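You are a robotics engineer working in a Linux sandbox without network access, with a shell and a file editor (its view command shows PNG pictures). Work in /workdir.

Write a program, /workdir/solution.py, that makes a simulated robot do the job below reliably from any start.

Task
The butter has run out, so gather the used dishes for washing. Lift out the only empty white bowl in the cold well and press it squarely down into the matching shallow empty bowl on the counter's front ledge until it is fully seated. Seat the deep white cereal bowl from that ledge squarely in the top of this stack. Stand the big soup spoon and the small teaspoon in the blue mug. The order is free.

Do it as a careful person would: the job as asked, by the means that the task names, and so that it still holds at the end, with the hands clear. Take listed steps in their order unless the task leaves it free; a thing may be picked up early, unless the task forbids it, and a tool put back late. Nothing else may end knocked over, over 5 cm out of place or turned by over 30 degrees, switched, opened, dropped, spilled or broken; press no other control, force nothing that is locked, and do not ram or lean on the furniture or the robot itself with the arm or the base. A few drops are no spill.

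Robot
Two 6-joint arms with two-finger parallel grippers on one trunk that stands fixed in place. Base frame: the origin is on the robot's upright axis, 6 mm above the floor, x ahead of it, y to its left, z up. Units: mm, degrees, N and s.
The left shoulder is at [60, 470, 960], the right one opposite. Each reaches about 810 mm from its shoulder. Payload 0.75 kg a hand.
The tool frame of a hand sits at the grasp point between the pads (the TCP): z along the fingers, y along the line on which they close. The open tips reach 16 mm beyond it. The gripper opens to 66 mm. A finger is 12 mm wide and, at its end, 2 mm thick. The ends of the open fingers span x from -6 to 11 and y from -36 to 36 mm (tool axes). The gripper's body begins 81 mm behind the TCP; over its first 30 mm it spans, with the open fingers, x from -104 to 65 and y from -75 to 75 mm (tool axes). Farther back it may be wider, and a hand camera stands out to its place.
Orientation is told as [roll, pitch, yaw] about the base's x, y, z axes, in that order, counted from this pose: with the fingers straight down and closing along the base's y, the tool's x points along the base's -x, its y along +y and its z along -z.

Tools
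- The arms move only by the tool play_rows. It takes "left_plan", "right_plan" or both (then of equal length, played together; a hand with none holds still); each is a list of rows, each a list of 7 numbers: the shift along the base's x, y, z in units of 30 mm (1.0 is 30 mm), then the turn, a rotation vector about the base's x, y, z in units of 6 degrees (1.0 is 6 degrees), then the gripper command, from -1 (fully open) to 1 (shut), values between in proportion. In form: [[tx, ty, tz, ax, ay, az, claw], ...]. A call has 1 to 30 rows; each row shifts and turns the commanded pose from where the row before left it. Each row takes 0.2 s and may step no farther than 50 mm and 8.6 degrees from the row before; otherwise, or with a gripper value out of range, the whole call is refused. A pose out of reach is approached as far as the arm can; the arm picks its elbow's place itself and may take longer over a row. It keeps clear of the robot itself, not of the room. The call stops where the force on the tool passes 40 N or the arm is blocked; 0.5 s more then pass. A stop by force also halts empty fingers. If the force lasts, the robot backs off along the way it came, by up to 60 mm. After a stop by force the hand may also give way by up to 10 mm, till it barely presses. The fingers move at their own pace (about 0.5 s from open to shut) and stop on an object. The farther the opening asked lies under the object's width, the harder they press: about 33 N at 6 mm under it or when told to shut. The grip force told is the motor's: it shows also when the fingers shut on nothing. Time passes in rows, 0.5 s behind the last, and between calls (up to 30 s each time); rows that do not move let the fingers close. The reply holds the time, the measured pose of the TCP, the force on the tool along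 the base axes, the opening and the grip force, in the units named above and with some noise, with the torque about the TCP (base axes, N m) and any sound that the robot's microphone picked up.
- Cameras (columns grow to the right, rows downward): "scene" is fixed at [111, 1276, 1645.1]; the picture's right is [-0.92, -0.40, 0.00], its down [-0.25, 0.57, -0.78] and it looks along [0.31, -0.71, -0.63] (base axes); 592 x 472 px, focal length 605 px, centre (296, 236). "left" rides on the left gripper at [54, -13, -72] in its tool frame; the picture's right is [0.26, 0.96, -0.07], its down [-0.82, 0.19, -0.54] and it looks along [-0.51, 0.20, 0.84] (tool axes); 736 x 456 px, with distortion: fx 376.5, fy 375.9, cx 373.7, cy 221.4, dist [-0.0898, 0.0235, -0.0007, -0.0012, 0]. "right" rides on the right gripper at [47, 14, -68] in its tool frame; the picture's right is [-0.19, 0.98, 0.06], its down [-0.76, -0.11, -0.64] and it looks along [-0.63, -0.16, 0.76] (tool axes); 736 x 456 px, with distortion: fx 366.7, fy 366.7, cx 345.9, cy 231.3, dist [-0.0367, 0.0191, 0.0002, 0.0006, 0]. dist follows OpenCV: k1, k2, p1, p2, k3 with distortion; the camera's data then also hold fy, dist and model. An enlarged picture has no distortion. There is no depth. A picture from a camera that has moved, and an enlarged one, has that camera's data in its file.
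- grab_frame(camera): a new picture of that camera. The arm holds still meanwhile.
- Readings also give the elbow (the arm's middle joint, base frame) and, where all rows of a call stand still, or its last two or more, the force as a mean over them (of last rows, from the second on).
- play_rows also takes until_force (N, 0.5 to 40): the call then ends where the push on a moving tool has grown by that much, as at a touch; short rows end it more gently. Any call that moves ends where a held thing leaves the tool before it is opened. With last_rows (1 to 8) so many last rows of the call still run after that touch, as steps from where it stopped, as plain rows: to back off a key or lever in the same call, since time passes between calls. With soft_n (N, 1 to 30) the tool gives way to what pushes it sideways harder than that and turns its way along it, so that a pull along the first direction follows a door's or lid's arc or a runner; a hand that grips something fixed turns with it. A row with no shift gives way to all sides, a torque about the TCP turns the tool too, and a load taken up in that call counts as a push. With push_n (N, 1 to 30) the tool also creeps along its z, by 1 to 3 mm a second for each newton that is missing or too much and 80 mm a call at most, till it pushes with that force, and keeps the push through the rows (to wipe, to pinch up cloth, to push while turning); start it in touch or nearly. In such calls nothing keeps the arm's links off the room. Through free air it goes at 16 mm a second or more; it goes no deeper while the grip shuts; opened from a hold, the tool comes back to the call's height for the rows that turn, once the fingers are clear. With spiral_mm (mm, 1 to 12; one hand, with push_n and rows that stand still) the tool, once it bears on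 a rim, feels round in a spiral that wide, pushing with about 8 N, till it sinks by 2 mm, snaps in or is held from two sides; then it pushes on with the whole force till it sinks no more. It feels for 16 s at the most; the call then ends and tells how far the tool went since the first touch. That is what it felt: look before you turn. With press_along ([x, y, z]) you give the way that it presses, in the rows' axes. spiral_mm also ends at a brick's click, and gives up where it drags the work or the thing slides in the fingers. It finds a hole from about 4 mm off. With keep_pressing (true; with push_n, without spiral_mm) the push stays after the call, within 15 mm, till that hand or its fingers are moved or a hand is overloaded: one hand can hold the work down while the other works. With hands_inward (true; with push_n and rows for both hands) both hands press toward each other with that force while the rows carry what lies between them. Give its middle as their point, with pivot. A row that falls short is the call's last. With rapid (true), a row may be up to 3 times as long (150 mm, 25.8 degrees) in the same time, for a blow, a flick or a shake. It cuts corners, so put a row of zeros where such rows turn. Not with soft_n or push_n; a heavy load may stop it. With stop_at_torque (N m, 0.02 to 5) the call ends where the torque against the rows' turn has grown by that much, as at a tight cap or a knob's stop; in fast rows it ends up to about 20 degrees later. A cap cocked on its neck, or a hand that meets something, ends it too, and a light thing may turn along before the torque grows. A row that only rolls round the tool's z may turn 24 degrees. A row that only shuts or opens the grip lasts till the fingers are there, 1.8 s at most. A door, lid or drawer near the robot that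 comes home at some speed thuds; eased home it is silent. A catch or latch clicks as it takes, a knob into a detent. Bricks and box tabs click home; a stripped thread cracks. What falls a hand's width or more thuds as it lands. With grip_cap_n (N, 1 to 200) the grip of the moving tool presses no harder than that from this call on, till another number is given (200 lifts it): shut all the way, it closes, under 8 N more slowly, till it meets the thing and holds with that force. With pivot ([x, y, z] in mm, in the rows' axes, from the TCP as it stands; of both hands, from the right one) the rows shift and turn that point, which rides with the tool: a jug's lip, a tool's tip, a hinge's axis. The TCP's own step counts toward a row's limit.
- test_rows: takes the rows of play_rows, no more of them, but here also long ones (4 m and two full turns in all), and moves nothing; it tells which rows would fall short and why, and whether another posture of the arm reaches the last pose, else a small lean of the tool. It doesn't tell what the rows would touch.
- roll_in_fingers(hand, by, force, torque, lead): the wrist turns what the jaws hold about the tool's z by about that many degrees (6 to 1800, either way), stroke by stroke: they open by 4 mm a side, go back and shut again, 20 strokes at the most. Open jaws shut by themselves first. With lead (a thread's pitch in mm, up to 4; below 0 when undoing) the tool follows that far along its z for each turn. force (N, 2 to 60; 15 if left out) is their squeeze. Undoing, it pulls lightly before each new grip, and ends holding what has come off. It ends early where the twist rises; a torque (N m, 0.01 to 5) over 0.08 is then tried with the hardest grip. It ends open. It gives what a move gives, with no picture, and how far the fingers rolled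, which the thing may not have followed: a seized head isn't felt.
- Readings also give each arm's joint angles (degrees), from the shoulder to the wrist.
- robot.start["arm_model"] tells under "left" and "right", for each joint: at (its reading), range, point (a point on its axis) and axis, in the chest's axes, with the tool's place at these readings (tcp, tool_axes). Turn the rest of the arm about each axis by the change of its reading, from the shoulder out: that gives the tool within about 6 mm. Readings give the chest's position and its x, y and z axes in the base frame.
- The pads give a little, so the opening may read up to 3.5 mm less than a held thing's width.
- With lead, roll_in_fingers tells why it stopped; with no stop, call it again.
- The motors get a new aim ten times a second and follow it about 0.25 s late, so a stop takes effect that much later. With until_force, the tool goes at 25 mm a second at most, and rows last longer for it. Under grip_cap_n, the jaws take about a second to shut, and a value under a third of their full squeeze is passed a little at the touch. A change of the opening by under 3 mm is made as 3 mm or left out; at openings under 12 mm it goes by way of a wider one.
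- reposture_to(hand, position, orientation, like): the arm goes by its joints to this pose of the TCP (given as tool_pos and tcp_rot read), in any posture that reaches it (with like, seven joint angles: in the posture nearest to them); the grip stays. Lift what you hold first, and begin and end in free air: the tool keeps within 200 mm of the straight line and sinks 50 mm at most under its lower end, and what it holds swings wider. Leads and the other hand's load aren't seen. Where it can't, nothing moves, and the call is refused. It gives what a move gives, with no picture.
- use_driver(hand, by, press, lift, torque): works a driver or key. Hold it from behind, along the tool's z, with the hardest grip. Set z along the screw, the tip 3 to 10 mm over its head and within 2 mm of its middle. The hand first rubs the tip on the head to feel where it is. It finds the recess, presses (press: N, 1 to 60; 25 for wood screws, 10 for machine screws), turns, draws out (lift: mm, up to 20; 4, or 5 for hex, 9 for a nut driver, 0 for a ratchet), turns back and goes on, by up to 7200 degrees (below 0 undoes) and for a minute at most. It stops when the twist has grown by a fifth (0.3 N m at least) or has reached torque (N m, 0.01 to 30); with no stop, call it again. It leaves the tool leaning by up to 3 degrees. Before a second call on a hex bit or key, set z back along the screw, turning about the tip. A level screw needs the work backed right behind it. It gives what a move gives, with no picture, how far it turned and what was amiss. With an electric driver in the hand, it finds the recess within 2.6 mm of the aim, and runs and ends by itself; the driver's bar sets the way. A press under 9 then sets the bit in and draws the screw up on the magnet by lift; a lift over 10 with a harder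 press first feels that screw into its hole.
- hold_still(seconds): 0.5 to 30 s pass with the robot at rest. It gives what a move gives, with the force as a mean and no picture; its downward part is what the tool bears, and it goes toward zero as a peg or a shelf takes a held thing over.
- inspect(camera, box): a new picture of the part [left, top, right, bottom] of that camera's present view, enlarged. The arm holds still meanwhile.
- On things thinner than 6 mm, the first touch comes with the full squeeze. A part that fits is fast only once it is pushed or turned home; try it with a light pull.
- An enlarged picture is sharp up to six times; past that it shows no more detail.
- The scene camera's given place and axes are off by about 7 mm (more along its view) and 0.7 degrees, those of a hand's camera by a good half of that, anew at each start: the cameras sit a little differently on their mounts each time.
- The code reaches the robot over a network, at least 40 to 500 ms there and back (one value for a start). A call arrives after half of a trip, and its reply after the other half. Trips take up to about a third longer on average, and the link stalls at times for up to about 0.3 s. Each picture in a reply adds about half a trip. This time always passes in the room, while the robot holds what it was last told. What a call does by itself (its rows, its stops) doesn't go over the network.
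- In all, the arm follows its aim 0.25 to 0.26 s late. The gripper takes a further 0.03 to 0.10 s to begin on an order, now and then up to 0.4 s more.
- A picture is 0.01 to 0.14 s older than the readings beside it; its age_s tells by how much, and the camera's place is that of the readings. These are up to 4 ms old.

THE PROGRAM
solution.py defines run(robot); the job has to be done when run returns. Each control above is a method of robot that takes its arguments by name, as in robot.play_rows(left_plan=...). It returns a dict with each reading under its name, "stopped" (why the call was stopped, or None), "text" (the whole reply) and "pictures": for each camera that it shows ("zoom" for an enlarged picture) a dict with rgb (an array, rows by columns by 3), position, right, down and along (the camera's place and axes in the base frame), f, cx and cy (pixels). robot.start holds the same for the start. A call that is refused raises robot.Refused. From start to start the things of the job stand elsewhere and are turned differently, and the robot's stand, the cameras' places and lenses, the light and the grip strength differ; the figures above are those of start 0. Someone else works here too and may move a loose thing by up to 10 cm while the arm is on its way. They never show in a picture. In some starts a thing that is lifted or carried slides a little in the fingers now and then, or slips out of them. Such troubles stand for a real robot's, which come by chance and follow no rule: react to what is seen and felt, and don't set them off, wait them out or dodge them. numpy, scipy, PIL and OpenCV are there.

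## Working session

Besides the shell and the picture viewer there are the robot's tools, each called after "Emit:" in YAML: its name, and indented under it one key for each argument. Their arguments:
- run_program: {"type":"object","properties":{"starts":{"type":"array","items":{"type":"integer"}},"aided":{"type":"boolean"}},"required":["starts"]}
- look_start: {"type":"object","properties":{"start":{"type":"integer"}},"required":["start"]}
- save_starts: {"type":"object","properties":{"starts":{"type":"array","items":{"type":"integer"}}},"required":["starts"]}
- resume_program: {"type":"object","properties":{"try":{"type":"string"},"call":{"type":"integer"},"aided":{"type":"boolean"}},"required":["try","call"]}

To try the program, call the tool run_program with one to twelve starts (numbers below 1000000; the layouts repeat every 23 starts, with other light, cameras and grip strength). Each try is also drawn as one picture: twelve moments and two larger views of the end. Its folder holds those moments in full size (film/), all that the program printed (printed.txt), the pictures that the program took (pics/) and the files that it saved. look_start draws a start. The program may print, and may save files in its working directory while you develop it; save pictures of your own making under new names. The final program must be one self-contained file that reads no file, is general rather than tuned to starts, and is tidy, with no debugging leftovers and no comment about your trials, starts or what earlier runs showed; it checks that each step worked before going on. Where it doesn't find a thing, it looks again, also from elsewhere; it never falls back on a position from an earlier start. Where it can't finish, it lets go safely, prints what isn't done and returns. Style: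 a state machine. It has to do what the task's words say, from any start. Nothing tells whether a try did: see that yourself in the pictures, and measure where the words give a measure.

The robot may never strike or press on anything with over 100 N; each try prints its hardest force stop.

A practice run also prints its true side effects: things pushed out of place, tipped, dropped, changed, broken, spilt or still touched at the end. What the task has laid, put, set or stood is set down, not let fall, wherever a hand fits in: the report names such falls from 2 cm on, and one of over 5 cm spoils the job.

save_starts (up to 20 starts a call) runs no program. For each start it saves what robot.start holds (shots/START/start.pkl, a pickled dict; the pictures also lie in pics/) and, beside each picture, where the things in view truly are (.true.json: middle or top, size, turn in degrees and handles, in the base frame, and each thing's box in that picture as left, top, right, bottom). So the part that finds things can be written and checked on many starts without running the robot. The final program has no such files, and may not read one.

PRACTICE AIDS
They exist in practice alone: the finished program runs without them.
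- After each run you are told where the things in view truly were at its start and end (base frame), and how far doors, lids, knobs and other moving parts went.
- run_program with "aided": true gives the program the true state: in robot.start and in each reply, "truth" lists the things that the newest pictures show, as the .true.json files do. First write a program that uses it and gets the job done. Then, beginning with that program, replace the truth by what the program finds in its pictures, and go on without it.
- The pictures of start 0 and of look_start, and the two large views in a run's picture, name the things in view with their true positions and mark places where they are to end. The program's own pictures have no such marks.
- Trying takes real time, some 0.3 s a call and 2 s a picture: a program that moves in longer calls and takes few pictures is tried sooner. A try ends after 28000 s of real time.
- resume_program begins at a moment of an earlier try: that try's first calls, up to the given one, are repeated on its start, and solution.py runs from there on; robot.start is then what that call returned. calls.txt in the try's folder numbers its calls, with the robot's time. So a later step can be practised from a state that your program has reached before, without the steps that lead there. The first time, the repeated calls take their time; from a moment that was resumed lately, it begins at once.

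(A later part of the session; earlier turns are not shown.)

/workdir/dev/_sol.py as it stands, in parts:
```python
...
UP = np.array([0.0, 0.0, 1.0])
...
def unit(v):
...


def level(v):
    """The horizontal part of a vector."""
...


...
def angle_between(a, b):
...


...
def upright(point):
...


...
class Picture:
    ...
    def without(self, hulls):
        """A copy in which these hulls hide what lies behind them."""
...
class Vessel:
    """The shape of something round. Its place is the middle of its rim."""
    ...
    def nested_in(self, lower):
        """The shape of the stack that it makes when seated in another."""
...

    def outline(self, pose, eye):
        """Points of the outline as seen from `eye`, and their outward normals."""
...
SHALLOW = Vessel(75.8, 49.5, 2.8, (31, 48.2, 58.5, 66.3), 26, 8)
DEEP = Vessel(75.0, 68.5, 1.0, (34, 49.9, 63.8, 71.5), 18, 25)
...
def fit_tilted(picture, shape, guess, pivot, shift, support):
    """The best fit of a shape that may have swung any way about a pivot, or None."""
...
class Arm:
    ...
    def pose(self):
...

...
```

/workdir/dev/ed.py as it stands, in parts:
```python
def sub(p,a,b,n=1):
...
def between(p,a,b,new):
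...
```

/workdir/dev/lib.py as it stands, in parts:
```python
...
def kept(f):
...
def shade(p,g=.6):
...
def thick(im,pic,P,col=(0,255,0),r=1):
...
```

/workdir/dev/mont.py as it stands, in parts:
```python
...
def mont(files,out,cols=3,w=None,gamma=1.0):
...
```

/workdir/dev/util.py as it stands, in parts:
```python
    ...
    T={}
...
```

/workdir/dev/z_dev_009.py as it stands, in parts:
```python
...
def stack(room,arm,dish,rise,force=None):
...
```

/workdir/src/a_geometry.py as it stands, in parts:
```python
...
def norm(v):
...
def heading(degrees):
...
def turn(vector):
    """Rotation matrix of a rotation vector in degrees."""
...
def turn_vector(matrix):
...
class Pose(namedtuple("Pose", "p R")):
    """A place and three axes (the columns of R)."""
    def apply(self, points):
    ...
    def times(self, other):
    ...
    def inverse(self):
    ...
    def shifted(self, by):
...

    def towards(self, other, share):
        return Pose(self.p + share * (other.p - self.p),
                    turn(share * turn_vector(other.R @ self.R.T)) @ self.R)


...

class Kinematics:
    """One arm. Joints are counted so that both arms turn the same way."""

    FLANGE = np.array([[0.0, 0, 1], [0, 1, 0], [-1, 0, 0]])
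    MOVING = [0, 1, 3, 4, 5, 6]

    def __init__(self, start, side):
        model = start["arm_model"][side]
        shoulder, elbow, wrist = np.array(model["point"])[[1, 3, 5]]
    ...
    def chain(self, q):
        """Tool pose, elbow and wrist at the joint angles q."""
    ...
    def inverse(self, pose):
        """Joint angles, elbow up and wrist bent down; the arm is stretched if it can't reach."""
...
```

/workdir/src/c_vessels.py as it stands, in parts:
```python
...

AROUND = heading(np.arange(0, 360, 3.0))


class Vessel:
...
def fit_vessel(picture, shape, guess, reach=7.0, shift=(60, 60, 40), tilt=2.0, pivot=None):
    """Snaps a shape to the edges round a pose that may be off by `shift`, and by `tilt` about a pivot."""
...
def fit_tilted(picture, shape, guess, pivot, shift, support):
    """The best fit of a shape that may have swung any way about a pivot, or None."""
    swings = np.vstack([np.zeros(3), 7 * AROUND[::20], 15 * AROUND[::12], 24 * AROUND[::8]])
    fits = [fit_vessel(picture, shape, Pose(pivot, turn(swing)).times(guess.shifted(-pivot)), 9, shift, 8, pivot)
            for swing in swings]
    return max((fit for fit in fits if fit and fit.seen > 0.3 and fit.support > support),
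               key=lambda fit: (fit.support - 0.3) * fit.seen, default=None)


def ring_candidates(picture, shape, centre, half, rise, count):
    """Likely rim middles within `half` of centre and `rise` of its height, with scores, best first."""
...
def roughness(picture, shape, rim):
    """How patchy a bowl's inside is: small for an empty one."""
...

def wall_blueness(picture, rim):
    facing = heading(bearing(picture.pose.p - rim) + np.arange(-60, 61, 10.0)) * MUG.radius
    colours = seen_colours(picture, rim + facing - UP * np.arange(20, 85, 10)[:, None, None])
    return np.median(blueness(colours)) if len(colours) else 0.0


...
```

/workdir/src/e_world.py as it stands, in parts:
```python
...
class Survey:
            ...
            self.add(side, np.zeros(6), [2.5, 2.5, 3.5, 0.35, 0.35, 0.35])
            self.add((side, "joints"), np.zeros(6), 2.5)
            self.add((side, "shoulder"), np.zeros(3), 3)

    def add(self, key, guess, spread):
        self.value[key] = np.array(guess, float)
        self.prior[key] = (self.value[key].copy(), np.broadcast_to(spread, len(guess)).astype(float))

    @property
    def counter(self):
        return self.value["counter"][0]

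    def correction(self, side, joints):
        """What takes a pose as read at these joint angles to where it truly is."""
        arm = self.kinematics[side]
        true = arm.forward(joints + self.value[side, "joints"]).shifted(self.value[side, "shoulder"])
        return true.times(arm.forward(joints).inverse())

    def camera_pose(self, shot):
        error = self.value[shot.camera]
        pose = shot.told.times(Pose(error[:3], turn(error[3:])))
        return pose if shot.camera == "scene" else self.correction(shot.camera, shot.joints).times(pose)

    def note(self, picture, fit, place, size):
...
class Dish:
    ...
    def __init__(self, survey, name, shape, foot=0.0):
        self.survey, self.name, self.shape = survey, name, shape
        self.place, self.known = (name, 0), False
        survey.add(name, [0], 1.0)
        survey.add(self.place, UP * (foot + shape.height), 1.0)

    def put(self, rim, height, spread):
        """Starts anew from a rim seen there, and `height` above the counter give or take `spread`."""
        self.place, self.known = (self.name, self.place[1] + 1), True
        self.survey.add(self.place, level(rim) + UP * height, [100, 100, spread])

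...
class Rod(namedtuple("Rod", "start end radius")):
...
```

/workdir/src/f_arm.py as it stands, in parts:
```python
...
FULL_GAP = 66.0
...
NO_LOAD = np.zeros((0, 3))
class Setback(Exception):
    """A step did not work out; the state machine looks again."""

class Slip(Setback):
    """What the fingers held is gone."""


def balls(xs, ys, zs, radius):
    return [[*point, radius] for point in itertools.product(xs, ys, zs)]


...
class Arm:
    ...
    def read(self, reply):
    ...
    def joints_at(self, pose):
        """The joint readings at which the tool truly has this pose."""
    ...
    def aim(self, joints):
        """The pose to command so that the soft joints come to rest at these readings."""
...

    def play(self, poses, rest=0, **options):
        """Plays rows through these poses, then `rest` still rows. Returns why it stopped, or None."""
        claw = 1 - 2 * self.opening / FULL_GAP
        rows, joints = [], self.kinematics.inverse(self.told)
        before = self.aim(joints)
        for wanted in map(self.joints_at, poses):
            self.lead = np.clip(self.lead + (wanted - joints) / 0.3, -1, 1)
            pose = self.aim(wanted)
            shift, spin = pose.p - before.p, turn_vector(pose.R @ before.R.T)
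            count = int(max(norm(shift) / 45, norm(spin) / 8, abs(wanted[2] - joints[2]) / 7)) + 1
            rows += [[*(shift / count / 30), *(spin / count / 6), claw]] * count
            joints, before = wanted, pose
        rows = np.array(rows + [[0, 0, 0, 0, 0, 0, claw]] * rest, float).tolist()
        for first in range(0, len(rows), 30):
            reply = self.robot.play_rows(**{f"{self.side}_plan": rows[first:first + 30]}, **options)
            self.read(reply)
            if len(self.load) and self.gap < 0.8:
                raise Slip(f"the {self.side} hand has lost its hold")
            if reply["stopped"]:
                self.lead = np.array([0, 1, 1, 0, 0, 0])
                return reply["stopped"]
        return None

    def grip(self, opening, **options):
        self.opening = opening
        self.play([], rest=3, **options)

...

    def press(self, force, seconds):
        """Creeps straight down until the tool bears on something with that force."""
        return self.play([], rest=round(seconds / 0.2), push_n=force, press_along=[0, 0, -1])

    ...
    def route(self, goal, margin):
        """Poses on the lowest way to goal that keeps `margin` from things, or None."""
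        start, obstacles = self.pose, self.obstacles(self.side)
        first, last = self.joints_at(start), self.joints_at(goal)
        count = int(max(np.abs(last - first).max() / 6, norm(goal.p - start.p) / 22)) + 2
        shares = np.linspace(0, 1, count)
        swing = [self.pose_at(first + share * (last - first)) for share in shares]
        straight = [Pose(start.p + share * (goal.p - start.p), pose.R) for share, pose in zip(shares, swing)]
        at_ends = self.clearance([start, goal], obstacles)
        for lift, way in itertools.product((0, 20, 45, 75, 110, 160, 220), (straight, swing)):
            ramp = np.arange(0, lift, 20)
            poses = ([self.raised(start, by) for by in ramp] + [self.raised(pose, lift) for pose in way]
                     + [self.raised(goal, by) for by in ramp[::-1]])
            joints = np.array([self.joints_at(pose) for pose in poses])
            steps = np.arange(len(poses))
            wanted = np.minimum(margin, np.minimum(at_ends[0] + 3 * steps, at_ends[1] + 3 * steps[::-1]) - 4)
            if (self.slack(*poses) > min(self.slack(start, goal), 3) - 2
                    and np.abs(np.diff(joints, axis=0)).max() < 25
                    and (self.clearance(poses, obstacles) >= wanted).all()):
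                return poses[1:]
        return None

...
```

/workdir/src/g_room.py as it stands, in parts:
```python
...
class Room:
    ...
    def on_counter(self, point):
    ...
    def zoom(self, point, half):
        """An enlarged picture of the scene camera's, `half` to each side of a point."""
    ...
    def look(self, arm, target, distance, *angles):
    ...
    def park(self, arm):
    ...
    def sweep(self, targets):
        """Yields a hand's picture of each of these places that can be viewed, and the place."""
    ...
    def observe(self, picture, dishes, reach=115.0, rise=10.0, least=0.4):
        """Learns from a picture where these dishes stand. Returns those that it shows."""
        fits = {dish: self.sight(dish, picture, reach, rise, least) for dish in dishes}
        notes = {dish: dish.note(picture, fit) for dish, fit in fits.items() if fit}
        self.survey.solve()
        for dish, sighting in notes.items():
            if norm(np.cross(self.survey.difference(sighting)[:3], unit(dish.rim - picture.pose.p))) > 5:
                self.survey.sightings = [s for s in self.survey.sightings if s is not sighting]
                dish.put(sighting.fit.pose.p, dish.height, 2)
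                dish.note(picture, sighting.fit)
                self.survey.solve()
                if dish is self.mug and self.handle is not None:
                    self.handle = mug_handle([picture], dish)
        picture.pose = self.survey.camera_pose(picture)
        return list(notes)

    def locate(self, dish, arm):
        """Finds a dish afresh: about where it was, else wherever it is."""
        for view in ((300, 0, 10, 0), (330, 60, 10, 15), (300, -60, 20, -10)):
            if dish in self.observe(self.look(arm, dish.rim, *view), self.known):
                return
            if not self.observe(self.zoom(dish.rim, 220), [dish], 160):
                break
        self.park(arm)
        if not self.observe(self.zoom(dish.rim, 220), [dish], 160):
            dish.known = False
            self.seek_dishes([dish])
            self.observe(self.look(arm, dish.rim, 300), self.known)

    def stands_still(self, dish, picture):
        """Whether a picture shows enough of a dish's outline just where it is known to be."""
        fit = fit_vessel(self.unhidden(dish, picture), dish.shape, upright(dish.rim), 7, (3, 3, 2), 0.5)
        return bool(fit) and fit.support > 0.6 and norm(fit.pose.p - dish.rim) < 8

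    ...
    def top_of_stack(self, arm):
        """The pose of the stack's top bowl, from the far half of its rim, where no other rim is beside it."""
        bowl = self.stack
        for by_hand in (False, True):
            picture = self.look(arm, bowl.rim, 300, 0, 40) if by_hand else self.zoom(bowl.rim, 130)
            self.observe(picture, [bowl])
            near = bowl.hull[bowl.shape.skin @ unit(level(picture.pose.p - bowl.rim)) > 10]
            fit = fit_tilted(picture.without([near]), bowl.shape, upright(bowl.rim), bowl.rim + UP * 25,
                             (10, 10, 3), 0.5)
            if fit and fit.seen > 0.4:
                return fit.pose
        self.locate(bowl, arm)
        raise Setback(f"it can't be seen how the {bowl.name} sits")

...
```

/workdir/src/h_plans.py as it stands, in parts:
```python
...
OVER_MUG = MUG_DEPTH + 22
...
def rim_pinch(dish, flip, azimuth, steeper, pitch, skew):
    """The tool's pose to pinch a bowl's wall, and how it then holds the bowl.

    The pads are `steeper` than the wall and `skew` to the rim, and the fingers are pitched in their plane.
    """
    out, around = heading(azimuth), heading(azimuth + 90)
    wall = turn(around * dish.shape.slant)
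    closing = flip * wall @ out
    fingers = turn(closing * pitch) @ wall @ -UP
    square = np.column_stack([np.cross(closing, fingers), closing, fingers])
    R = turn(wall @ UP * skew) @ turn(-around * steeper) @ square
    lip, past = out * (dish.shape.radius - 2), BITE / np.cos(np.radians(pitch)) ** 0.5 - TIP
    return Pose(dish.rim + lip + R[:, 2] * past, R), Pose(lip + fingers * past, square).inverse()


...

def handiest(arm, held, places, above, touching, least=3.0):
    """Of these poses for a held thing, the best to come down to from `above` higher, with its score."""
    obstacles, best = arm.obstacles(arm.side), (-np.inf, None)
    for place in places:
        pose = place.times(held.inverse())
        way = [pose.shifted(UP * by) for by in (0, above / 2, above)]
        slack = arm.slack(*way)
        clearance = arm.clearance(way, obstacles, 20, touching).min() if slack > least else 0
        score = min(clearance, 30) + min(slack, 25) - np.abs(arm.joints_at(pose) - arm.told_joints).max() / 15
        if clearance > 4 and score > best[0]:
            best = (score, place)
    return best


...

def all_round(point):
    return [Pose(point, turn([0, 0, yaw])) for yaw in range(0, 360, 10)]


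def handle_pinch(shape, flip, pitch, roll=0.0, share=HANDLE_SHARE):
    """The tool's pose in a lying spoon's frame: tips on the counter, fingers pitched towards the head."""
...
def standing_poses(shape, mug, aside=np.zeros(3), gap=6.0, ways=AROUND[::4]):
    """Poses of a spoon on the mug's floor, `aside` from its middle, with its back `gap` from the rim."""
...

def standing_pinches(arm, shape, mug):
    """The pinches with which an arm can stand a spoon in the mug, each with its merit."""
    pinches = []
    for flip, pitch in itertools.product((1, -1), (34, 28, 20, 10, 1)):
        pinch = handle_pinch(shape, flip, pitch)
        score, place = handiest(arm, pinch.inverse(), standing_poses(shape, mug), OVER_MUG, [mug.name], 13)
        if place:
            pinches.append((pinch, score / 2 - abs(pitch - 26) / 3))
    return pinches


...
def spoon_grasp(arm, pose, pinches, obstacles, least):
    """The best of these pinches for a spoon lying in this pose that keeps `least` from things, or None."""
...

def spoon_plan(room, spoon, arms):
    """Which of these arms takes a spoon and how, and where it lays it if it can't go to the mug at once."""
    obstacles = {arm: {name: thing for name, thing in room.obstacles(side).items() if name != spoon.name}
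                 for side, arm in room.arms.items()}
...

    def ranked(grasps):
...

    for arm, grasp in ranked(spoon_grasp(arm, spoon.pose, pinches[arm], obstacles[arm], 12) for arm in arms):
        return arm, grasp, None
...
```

```bash
cd /workdir/dev && cat > t33.py <<'E'
from lib import *
import sys
ims=[]
S={'butter bowl':SHALLOW.nested_in(SHALLOW)}; S['cereal bowl']=DEEP.nested_in(S['butter bowl'])
for f in sorted(sum((glob.glob(f'../runs/{r}_*/k*{x}_bowl_?.pkl') for r in sys.argv[1:] for x in ('square','press')),[])):
    p,k=kept(f); n=k['item']; sh=S[n]; rim=k['rims'][n]
    near=(rim+sh.skin)[sh.skin@unit(level(p.pose.p-rim))>10]; q=p.without([near]); im=shade(q); out=[]; bad=False
    for pic,s,col in ((q,sh,(0,255,0)),(p,Vessel(sh.radius,5,2.8 if n[0]=='b' else 1),(0,0,255))):
        fit=fit_tilted(pic,s,upright(rim),rim+UP*25,(10,10,3),.5)
        if fit:
            thick(im,p,s.outline(fit.pose,p.pose.p)[0][::2],col)
            out.append(f'{np.round(np.degrees(fit.pose.R[:2,2]),1)} d{np.round(fit.pose.p-rim,1)} s{fit.support:.2f} v{fit.seen:.2f}')
            bad|=abs(angle_between(fit.pose.R[:,2],UP)-k['T'][n]['tilt'])>2.5
        else: out.append(None)
    print(f[8:24],f[-5],n[:3],k['T'][n]['tilt'],*out,sep=' | ')
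    if bad: ims.append(im)
mont(ims[:6],'/workdir/view/a.png',3,600)
E
OMP_NUM_THREADS=1 python t33.py 011 012
```

```text
011_start5/k050_ | s | but | 2 | [ 0.8 -2.5] d[-3.  -0.7  2.2] s0.90 v0.57 | [3.  2.4] d[1.1 4.2 1.2] s0.72 v1.00
011_start5/k057_ | s | but | 1 | [0. 1.] d[ 0.5 -0.6 -0.1] s0.82 v0.46 | [2.2 3.7] d[3.5 3.6 1.2] s0.77 v0.82
011_start5/k092_ | s | cer | 1 | None | [7.6 9.1] d[3.3 2.8 0.5] s0.72 v0.57
011_start5/k094_ | l | cer | 1 | [0.9 1.4] d[3.7 0.2 1.2] s0.88 v0.42 | [-3.2  0.9] d[-2.6  1.9  1.9] s0.65 v0.83
011_start5/k101_ | s | cer | 1 | [0.5 1.8] d[3.6 1.6 2. ] s0.87 v0.75 | [-1.4 -1.4] d[-0.4 -4.2 -0.5] s0.79 v0.88
011_start5/k103_ | l | cer | 1 | [0.4 1.5] d[2.4 0.4 0.3] s0.88 v0.41 | [-2.9  1.1] d[-2.7  1.8  1.2] s0.64 v0.84
011_start6/k050_ | s | but | 2 | [ 2.2 -0.4] d[-0.6  5.1  1.4] s0.97 v0.57 | [ 1.6 -3.6] d[-0.8  1.   3. ] s0.83 v1.00
011_start6/k057_ | s | but | 1 | [ 0.3 -0.3] d[ 0.5 -0.7  1.1] s1.00 v0.46 | [ 0.1 -3.5] d[ 0.4 -4.2  2.4] s0.98 v0.86
011_start6/k083_ | s | cer | 0 | [ 0.3 -0.1] d[1.4 0.8 0.7] s1.00 v0.53 | [0.2 0.1] d[1.3 0.9 0.9] s0.87 v1.00
011_start6/k090_ | s | cer | 0 | [-0.2 -1.7] d[ 0.1 -0.6  0.7] s1.00 v0.39 | [0.1 0.2] d[0.2 0.8 0.6] s0.83 v0.82
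011_start6/k092_ | r | cer | 0 | [-0.2  0.6] d[-1.2  0.9  1. ] s0.95 v0.47 | [ 1.8 -0.3] d[0.7 0.5 1.4] s0.67 v0.89
012_start19/k051 | s | but | 0 | [-1.  -1.7] d[-3.   0.2  0.9] s0.85 v0.55 | [3.5 1.8] d[ 1.3  4.  -0.9] s0.77 v1.00
012_start19/k058 | s | but | 0 | [ 0.1 -0.9] d[-0.9 -1.   0.5] s0.92 v0.43 | [-0.8 -0.2] d[-0.1  0.   0.7] s0.74 v0.89
012_start19/k085 | s | cer | 0 | [0.7 0.4] d[-1.4 -1.8 -0.2] s0.84 v0.53 | [-1.  -1.6] d[-3.2 -3.8 -0.4] s0.70 v1.00
012_start19/k092 | s | cer | 0 | [1.3 1.4] d[ 0.4 -0.2 -0.1] s0.93 v0.47 | [-1.2 -1.6] d[-3.1 -3.8 -1.1] s0.76 v0.88
012_start22/k049 | s | but | 4 | [ 4.1 -1.5] d[-6.8  3.2  1.3] s0.94 v0.56 | [ 4.  -2.1] d[-6.9  2.4  1.1] s0.81 v1.00
012_start22/k056 | s | but | 3 | [-2.3  0.9] d[ 3.1 -1.2  0.5] s0.93 v0.75 | [-2.3  0.6] d[ 3.5 -2.1  0.8] s0.76 v1.00
012_start22/k063 | s | but | 1 | [-0.   0.1] d[ 0.3  0.2 -0.5] s1.00 v0.50 | [ 0.9 -0.5] d[ 2.8 -2.9  0.7] s0.82 v0.93
012_start22/k108 | s | cer | 0 | [ 0.9 -0.4] d[-1.   2.  -0.2] s1.00 v0.53 | [0.6 1.1] d[-3.2  6.9 -1.5] s0.74 v1.00
012_start22/k115 | s | cer | 0 | [ 0.8 -0.4] d[-0.4  1.1 -0.5] s1.00 v0.46 | [0.4 1.2] d[-2.6  5.7 -1.7] s0.77 v0.93
012_start4/k054_ | s | but | 1 | [ 1.2 -0.1] d[-5.3  1.9  0.2] s1.00 v0.59 | [4.  0.8] d[-0.3  3.2  1.6] s0.78 v1.00
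012_start4/k061_ | s | but | 0 | [0.6 0.2] d[ 0.6 -0.1  0.1] s1.00 v0.54 | [0.2 0.2] d[ 0.1 -0.2 -0. ] s0.90 v0.88
012_start4/k088_ | s | cer | 0 | [0.7 1.4] d[-0.6  0.5  0.1] s1.00 v0.38 | [-1.5  1.2] d[-3.2  0.5  0.4] s0.68 v0.82
012_start4/k095_ | s | cer | 0 | [0.3 0.6] d[-0.5 -0.7 -0.1] s1.00 v0.49 | [-1.6  0.1] d[-4.5 -1.6 -1.6] s0.79 v0.97
012_start4/k102_ | s | cer | 0 | [0.5 0.6] d[ 0.1 -0.4 -0.2] s0.95 v0.55 | [-1.6 -0.8] d[-3.3 -1.8 -1.2] s0.75 v0.82
012_start4/k104_ | l | cer | 0 | [ 0.3 -0. ] d[-2.6 -0.2  0.8] s0.94 v0.56 | [ 2.3 -0.3] d[-0.4 -0.8  1.1] s0.80 v0.83
012_start9/k051_ | s | but | 3 | [ 3.1 -1.8] d[-0.5  4.2  1.5] s0.89 v0.84 | [15.4 30.9] d[ 2.4 11.1  3.6] s0.93 v0.97
012_start9/k058_ | s | but | 2 | [-0.9 -0.4] d[0.  0.1 0.7] s0.87 v0.38 | [2.9 1.8] d[1.3 1.5 1.8] s0.93 v0.69
012_start9/k084_ | s | cer | 0 | [ 1.5 -0.9] d[-0.1 -1.3 -0.2] s1.00 v0.38 | [0.8 1.2] d[ 0.1 -0.1  0.3] s0.90 v0.58
012_start9/k086_ | l | cer | 0 | [-0.9  0.4] d[-1.7 -0.3 -0.5] s0.97 v0.54 | [-3.2  0.6] d[-4.1 -0.1 -1. ] s0.73 v0.93
012_start9/k093_ | s | cer | 0 | [ 10.  -19.1] d[-5.3  8.7  1.8] s0.53 v0.39 | [2.9 1.8] d[ 0.8 -0.3  0.1] s0.88 v0.42
012_start9/k095_ | l | cer | 0 | [-2.1  0.3] d[-1.7 -0.   0.2] s0.95 v0.49 | [-3.4  0.8] d[-3.   0.5 -0.1] s0.73 v0.92
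```

View /workdir/view/a.png

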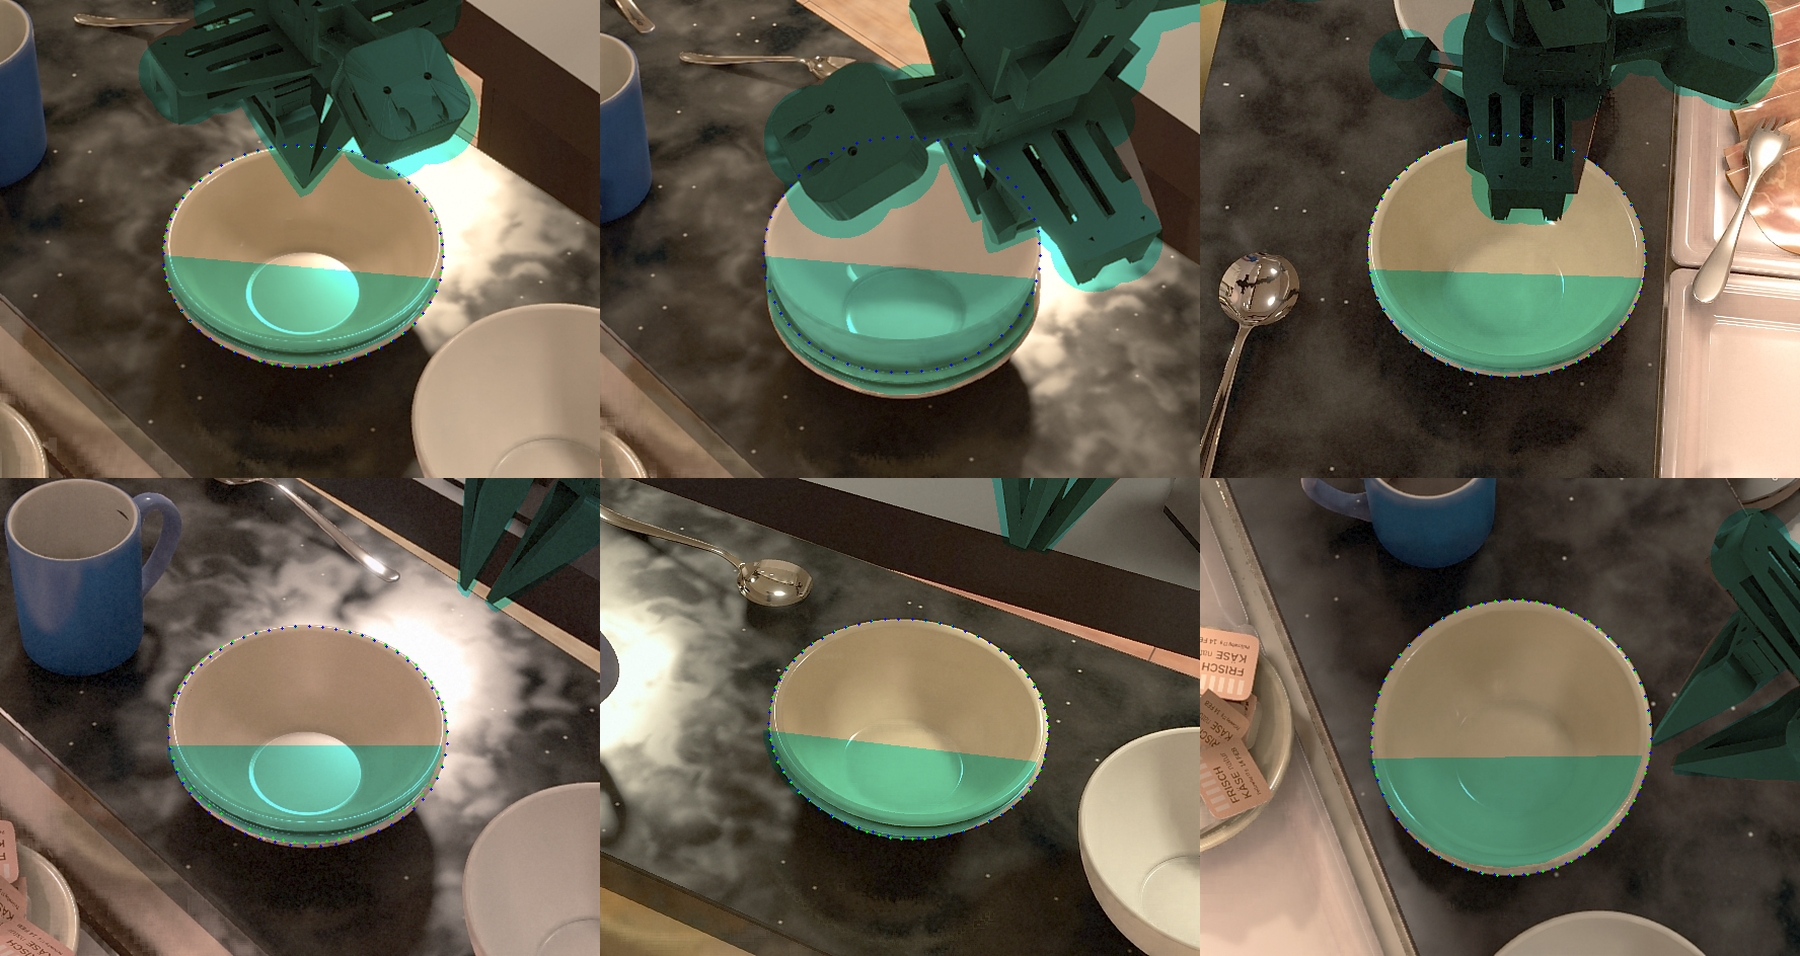

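```bash
cd /workdir && cp -r src src_012 && cat > /tmp/e.py <<'E'
import sys; sys.path.insert(0,'/workdir/dev')
from ed import *
# ---- arm
between('f_arm.py','class Slip(','def balls(','')
between('f_arm.py','    def play(','    def grip(','''    def send(self, steps, **options):
        """Plays rows of shifts and turns. Returns why it stopped, or None."""
        rows = [[*map(float, np.divide(step, [30, 30, 30, 6, 6, 6])), 1 - 2 * self.opening / FULL_GAP]
                for step in steps]
        for first in range(0, len(rows), 30):
            reply = self.robot.play_rows(**{f"{self.side}_plan": rows[first:first + 30]}, **options)
            self.read(reply)
            if reply["stopped"]:
                self.lead = np.array([0, 1, 1, 0, 0, 0])
            if len(self.load) and self.gap < 0.8:
                self.load = NO_LOAD
                raise Setback(f"the {self.side} hand has lost its hold")
            if reply["stopped"]:
                return reply["stopped"]
        return None

    def play(self, poses, rest=0, **options):
        """Goes through these poses, then stands for `rest` rows. Returns why it stopped, or None."""
        steps, joints = [], self.kinematics.inverse(self.told)
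        before = self.aim(joints)
        for wanted in map(self.joints_at, poses):
            self.lead = np.clip(self.lead + (wanted - joints) / 0.3, -1, 1)
            pose = self.aim(wanted)
            shift, spin = pose.p - before.p, turn_vector(pose.R @ before.R.T)
            count = int(max(norm(shift) / 45, norm(spin) / 8, abs(wanted[2] - joints[2]) / 7)) + 1
            steps += [np.append(shift, spin) / count] * count
            joints, before = wanted, pose
        return self.send(steps + [np.zeros(6)] * rest, **options)

''')
sub('f_arm.py','''    def press(self''','''    def ease_down(self, height):
        """Sinks to a height in steps too short to overshoot it, unless something bears the tool before."""
        for _ in range(int(self.pose.p[2] - height + 25) // 2):
            if self.pose.p[2] > height + 1:
                self.send([[0, 0, -2, 0, 0, 0]])

    def press(self''')
sub('f_arm.py','''            steps = np.arange(len(poses))
            wanted = np.minimum(margin, np.minimum(at_ends[0] + 3 * steps, at_ends[1] + 3 * steps[::-1]) - 4)
''','''            gained = 3 * (len(ramp) + np.arange(count))
            across = np.clip(np.minimum(at_ends[0] + gained, at_ends[1] + gained[::-1]), 5, margin)
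            wanted = np.concatenate([np.full(len(ramp), at_ends[0]), across, np.full(len(ramp), at_ends[1])])
''')
sub('f_arm.py','''        at_ends = self.clearance([start, goal], obstacles)
''','''        at_ends = np.minimum(self.clearance([start, goal], obstacles) - 5, margin)
''')
# ---- world
sub('e_world.py','''        self.place, self.known = (name, 0), False
''','''        self.place, self.known, self.axes = (name, 0), False, np.eye(3)
''')
sub('e_world.py','''    def put(self, rim, height, spread):''','''    def put(self, rim, height, spread, axes=np.eye(3)):''')
sub('e_world.py','''        self.place, self.known = (self.name, self.place[1] + 1), True
''','''        self.place, self.known, self.axes = (self.name, self.place[1] + 1), True, axes
''')
sub('e_world.py','''    @property
    def hull(self):
        return self.rim + self.shape.skin
''','''    @property
    def pose(self):
        return Pose(self.rim, self.axes)

    @property
    def hull(self):
        return self.pose.apply(self.shape.skin)
''')
sub('a_geometry.py','''    def towards(self''','''    @property
    def tilt(self):
        return angle_between(self.R[:, 2], UP)

    def towards(self''')
sub('a_geometry.py','''class Kinematics:''','''def swung(pose, pivot, swing):
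    """A pose turned about a point by a rotation vector."""
    return Pose(pivot, turn(swing)).times(pose.shifted(-pivot))


class Kinematics:''')
# ---- vessels
sub('c_vessels.py','''AROUND = heading(np.arange(0, 360, 3.0))
''','''AROUND = heading(np.arange(0, 360, 3.0))
SWINGS = np.vstack([np.zeros(3), 7 * AROUND[::20], 15 * AROUND[::12], 24 * AROUND[::8]])
''')
between('c_vessels.py','    swings = np.vstack','    return max((fit for','''    fits = [fit_vessel(picture, shape, swung(guess, pivot, swing), 9, shift, 8, pivot) for swing in SWINGS]
''')
sub('c_vessels.py','''def wall_blueness(''','''def fallen_bowls_in(picture, shape, centre, half):
    """Yields the poses of empty bowls round centre, however they lie; the level ones come first."""
    for swing in SWINGS:
        view = copy.copy(picture)
        view.pose = swung(picture.pose, centre, -swing)
        for _, rim in ring_candidates(view, shape, centre, half, 55, 4):
            fit = fit_vessel(view, shape, upright(rim), 9, tilt=8)
            if fit and fit.seen > 0.55 and fit.support > 0.7 and roughness(view, shape, fit.pose.p) < 0.11:
                yield swung(fit.pose, centre, swing)


def wall_blueness(''')
# ---- room
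sub('g_room.py','''        for dish, sighting in notes.items():
''','''        for dish, sighting in notes.items():
            dish.known = True
''')
sub('g_room.py','dish.shape, upright(dish.rim), 7, (3, 3, 2), 0.5)','dish.shape, dish.pose, 7, (3, 3, 2), 0.5)')
sub('g_room.py','''    def stands_still(''','''    def seek_fallen(self, bowl, arm):
        """Searches along the way of a bowl that has left the hand. Returns whether it lies outside the stack."""
        lost = self.on_counter(arm.pose.p)
        self.park(arm)
        middle = (lost + self.on_counter(bowl.rim)) / 2
        places = [bowl.rim + UP * 15, lost + UP * 75, middle - UP * 70, self.stack.rim + UP * 15]
        views = itertools.chain(((self.zoom(place, 240), place) for place in places), self.sweep(places))
        for picture, place in views:
            self.observe(picture, self.on_ledge, 45)
            for pose in fallen_bowls_in(picture, bowl.shape, place, 160):
                if all(norm(np.cross(pose.p - dish.rim, unit(pose.p - picture.pose.p))) > 35 for dish in self.known):
                    bowl.put(pose.p, pose.p[2] - self.survey.counter, 4, pose.R if pose.tilt > 5 else np.eye(3))
                    return True
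        return False

    def sight_line(self, point):
        return Rod(point, self.scene.pose.p, 0)

    def stands_still(''')
between('g_room.py','        for by_hand in (False, True):','        self.locate(bowl, arm)','''        self.park(arm)
        for view in (None, (300, 0, 40, 0), (300, 40, 25, 25)):
            picture = self.look(arm, bowl.rim, *view) if view else self.zoom(bowl.rim, 130)
            self.observe(picture, [bowl])
            near = bowl.shape.skin[bowl.shape.skin @ unit(level(picture.pose.p - bowl.rim)) > 10]
            fit = fit_tilted(picture.without([bowl.rim + 1.15 * near]), bowl.shape, bowl.pose, bowl.rim + UP * 25,
                             (10, 10, 3), 0.78)
            if fit and fit.seen > 0.4:
                return fit.pose
''')
# ---- plans
sub('h_plans.py','''    return Pose(dish.rim + lip + R[:, 2] * past, R), Pose''','''    return dish.pose.times(Pose(lip + R[:, 2] * past, R)), Pose''')
between('h_plans.py','def handiest(','def all_round(','''def handiest(room, arm, held, places, dish, above, least=3.0):
    """Of these poses for a held thing in a dish, the best to come down to from `above` higher, with its score.

    It is the better, the less the arm hides the dish from the scene camera.
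    """
    obstacles, sight, best = room.obstacles(arm.side), {"sight": room.sight_line(dish.rim)}, (-np.inf, None)
    touching = [dish.name, "counter", *(spoon.name for spoon in room.spoons if spoon.in_mug and dish is room.mug)]
    for place in places:
        pose = place.times(held.inverse())
        way = [pose.shifted(UP * by) for by in (0, above / 2, above)]
        slack = arm.slack(*way)
        clearance = arm.clearance(way, obstacles, 20, touching).min() if slack > least else 0
        if clearance > 4:
            score = (min(clearance, 30) + min(slack, 25) - np.abs(arm.joints_at(pose) - arm.told_joints).max() / 15
                     + min(arm.clearance(way[1:], sight, 20, sight).min() - 45, 0) / 4)
            best = max(best, (score, place), key=lambda entry: entry[0])
    return best


def placing_pose(room, arm, held, places, dish, above):
    place = handiest(room, arm, held, places, dish, above)[1]
    if not place:
        raise Setback(f"the {arm.side} arm has no room at the {dish.name}")
    return place


''')
between('h_plans.py','def standing_pinches(','        if place:','''def standing_pinches(room, arm, shape):
    """The pinches with which an arm can stand a spoon in the mug, each with its merit."""
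    pinches = []
    for flip, pitch in itertools.product((1, -1), (34, 28, 20, 10, 1)):
        pinch = handle_pinch(shape, flip, pitch)
        score, place = handiest(room, arm, pinch.inverse(), standing_poses(shape, room.mug), room.mug, OVER_MUG, 13)
''')
between('h_plans.py','def spoon_plan(','    for arm, grasp in ranked(spoon_grasp(arm, spoon.pose, pinches','''def spoon_plan(room, spoon, present=None):
    """Which arm takes a spoon and how, and where it lays it if it can't go to the mug at once."""
    arms = list(room.arms.values())
    obstacles = {arm: {name: thing for name, thing in room.obstacles(arm.side).items()
                       if name not in (spoon.name, "other arm", "other hand")} for arm in arms}
    pinches = {arm: standing_pinches(room, arm, spoon.shape) for arm in arms}

    def ranked(grasps):
        return sorted(((arm, grasp) for arm, grasp in zip(arms, grasps) if grasp),
                      key=lambda pair: -pair[1].score - 12 * (pair[0] in room.calibrated) - 60 * (pair[0] is present))

''')
E
python /tmp/e.py; grep -n "other arm\|other hand" src/*.py
```

```text
src/g_room.py:79:                "other arm": Rod(elbow, wrist, 50), "other hand": Rod(wrist, other.told.apply([0, 0, -80]), 120)}
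src/h_plans.py:152:                       if name not in (spoon.name, "other arm", "other hand")} for arm in arms}
```

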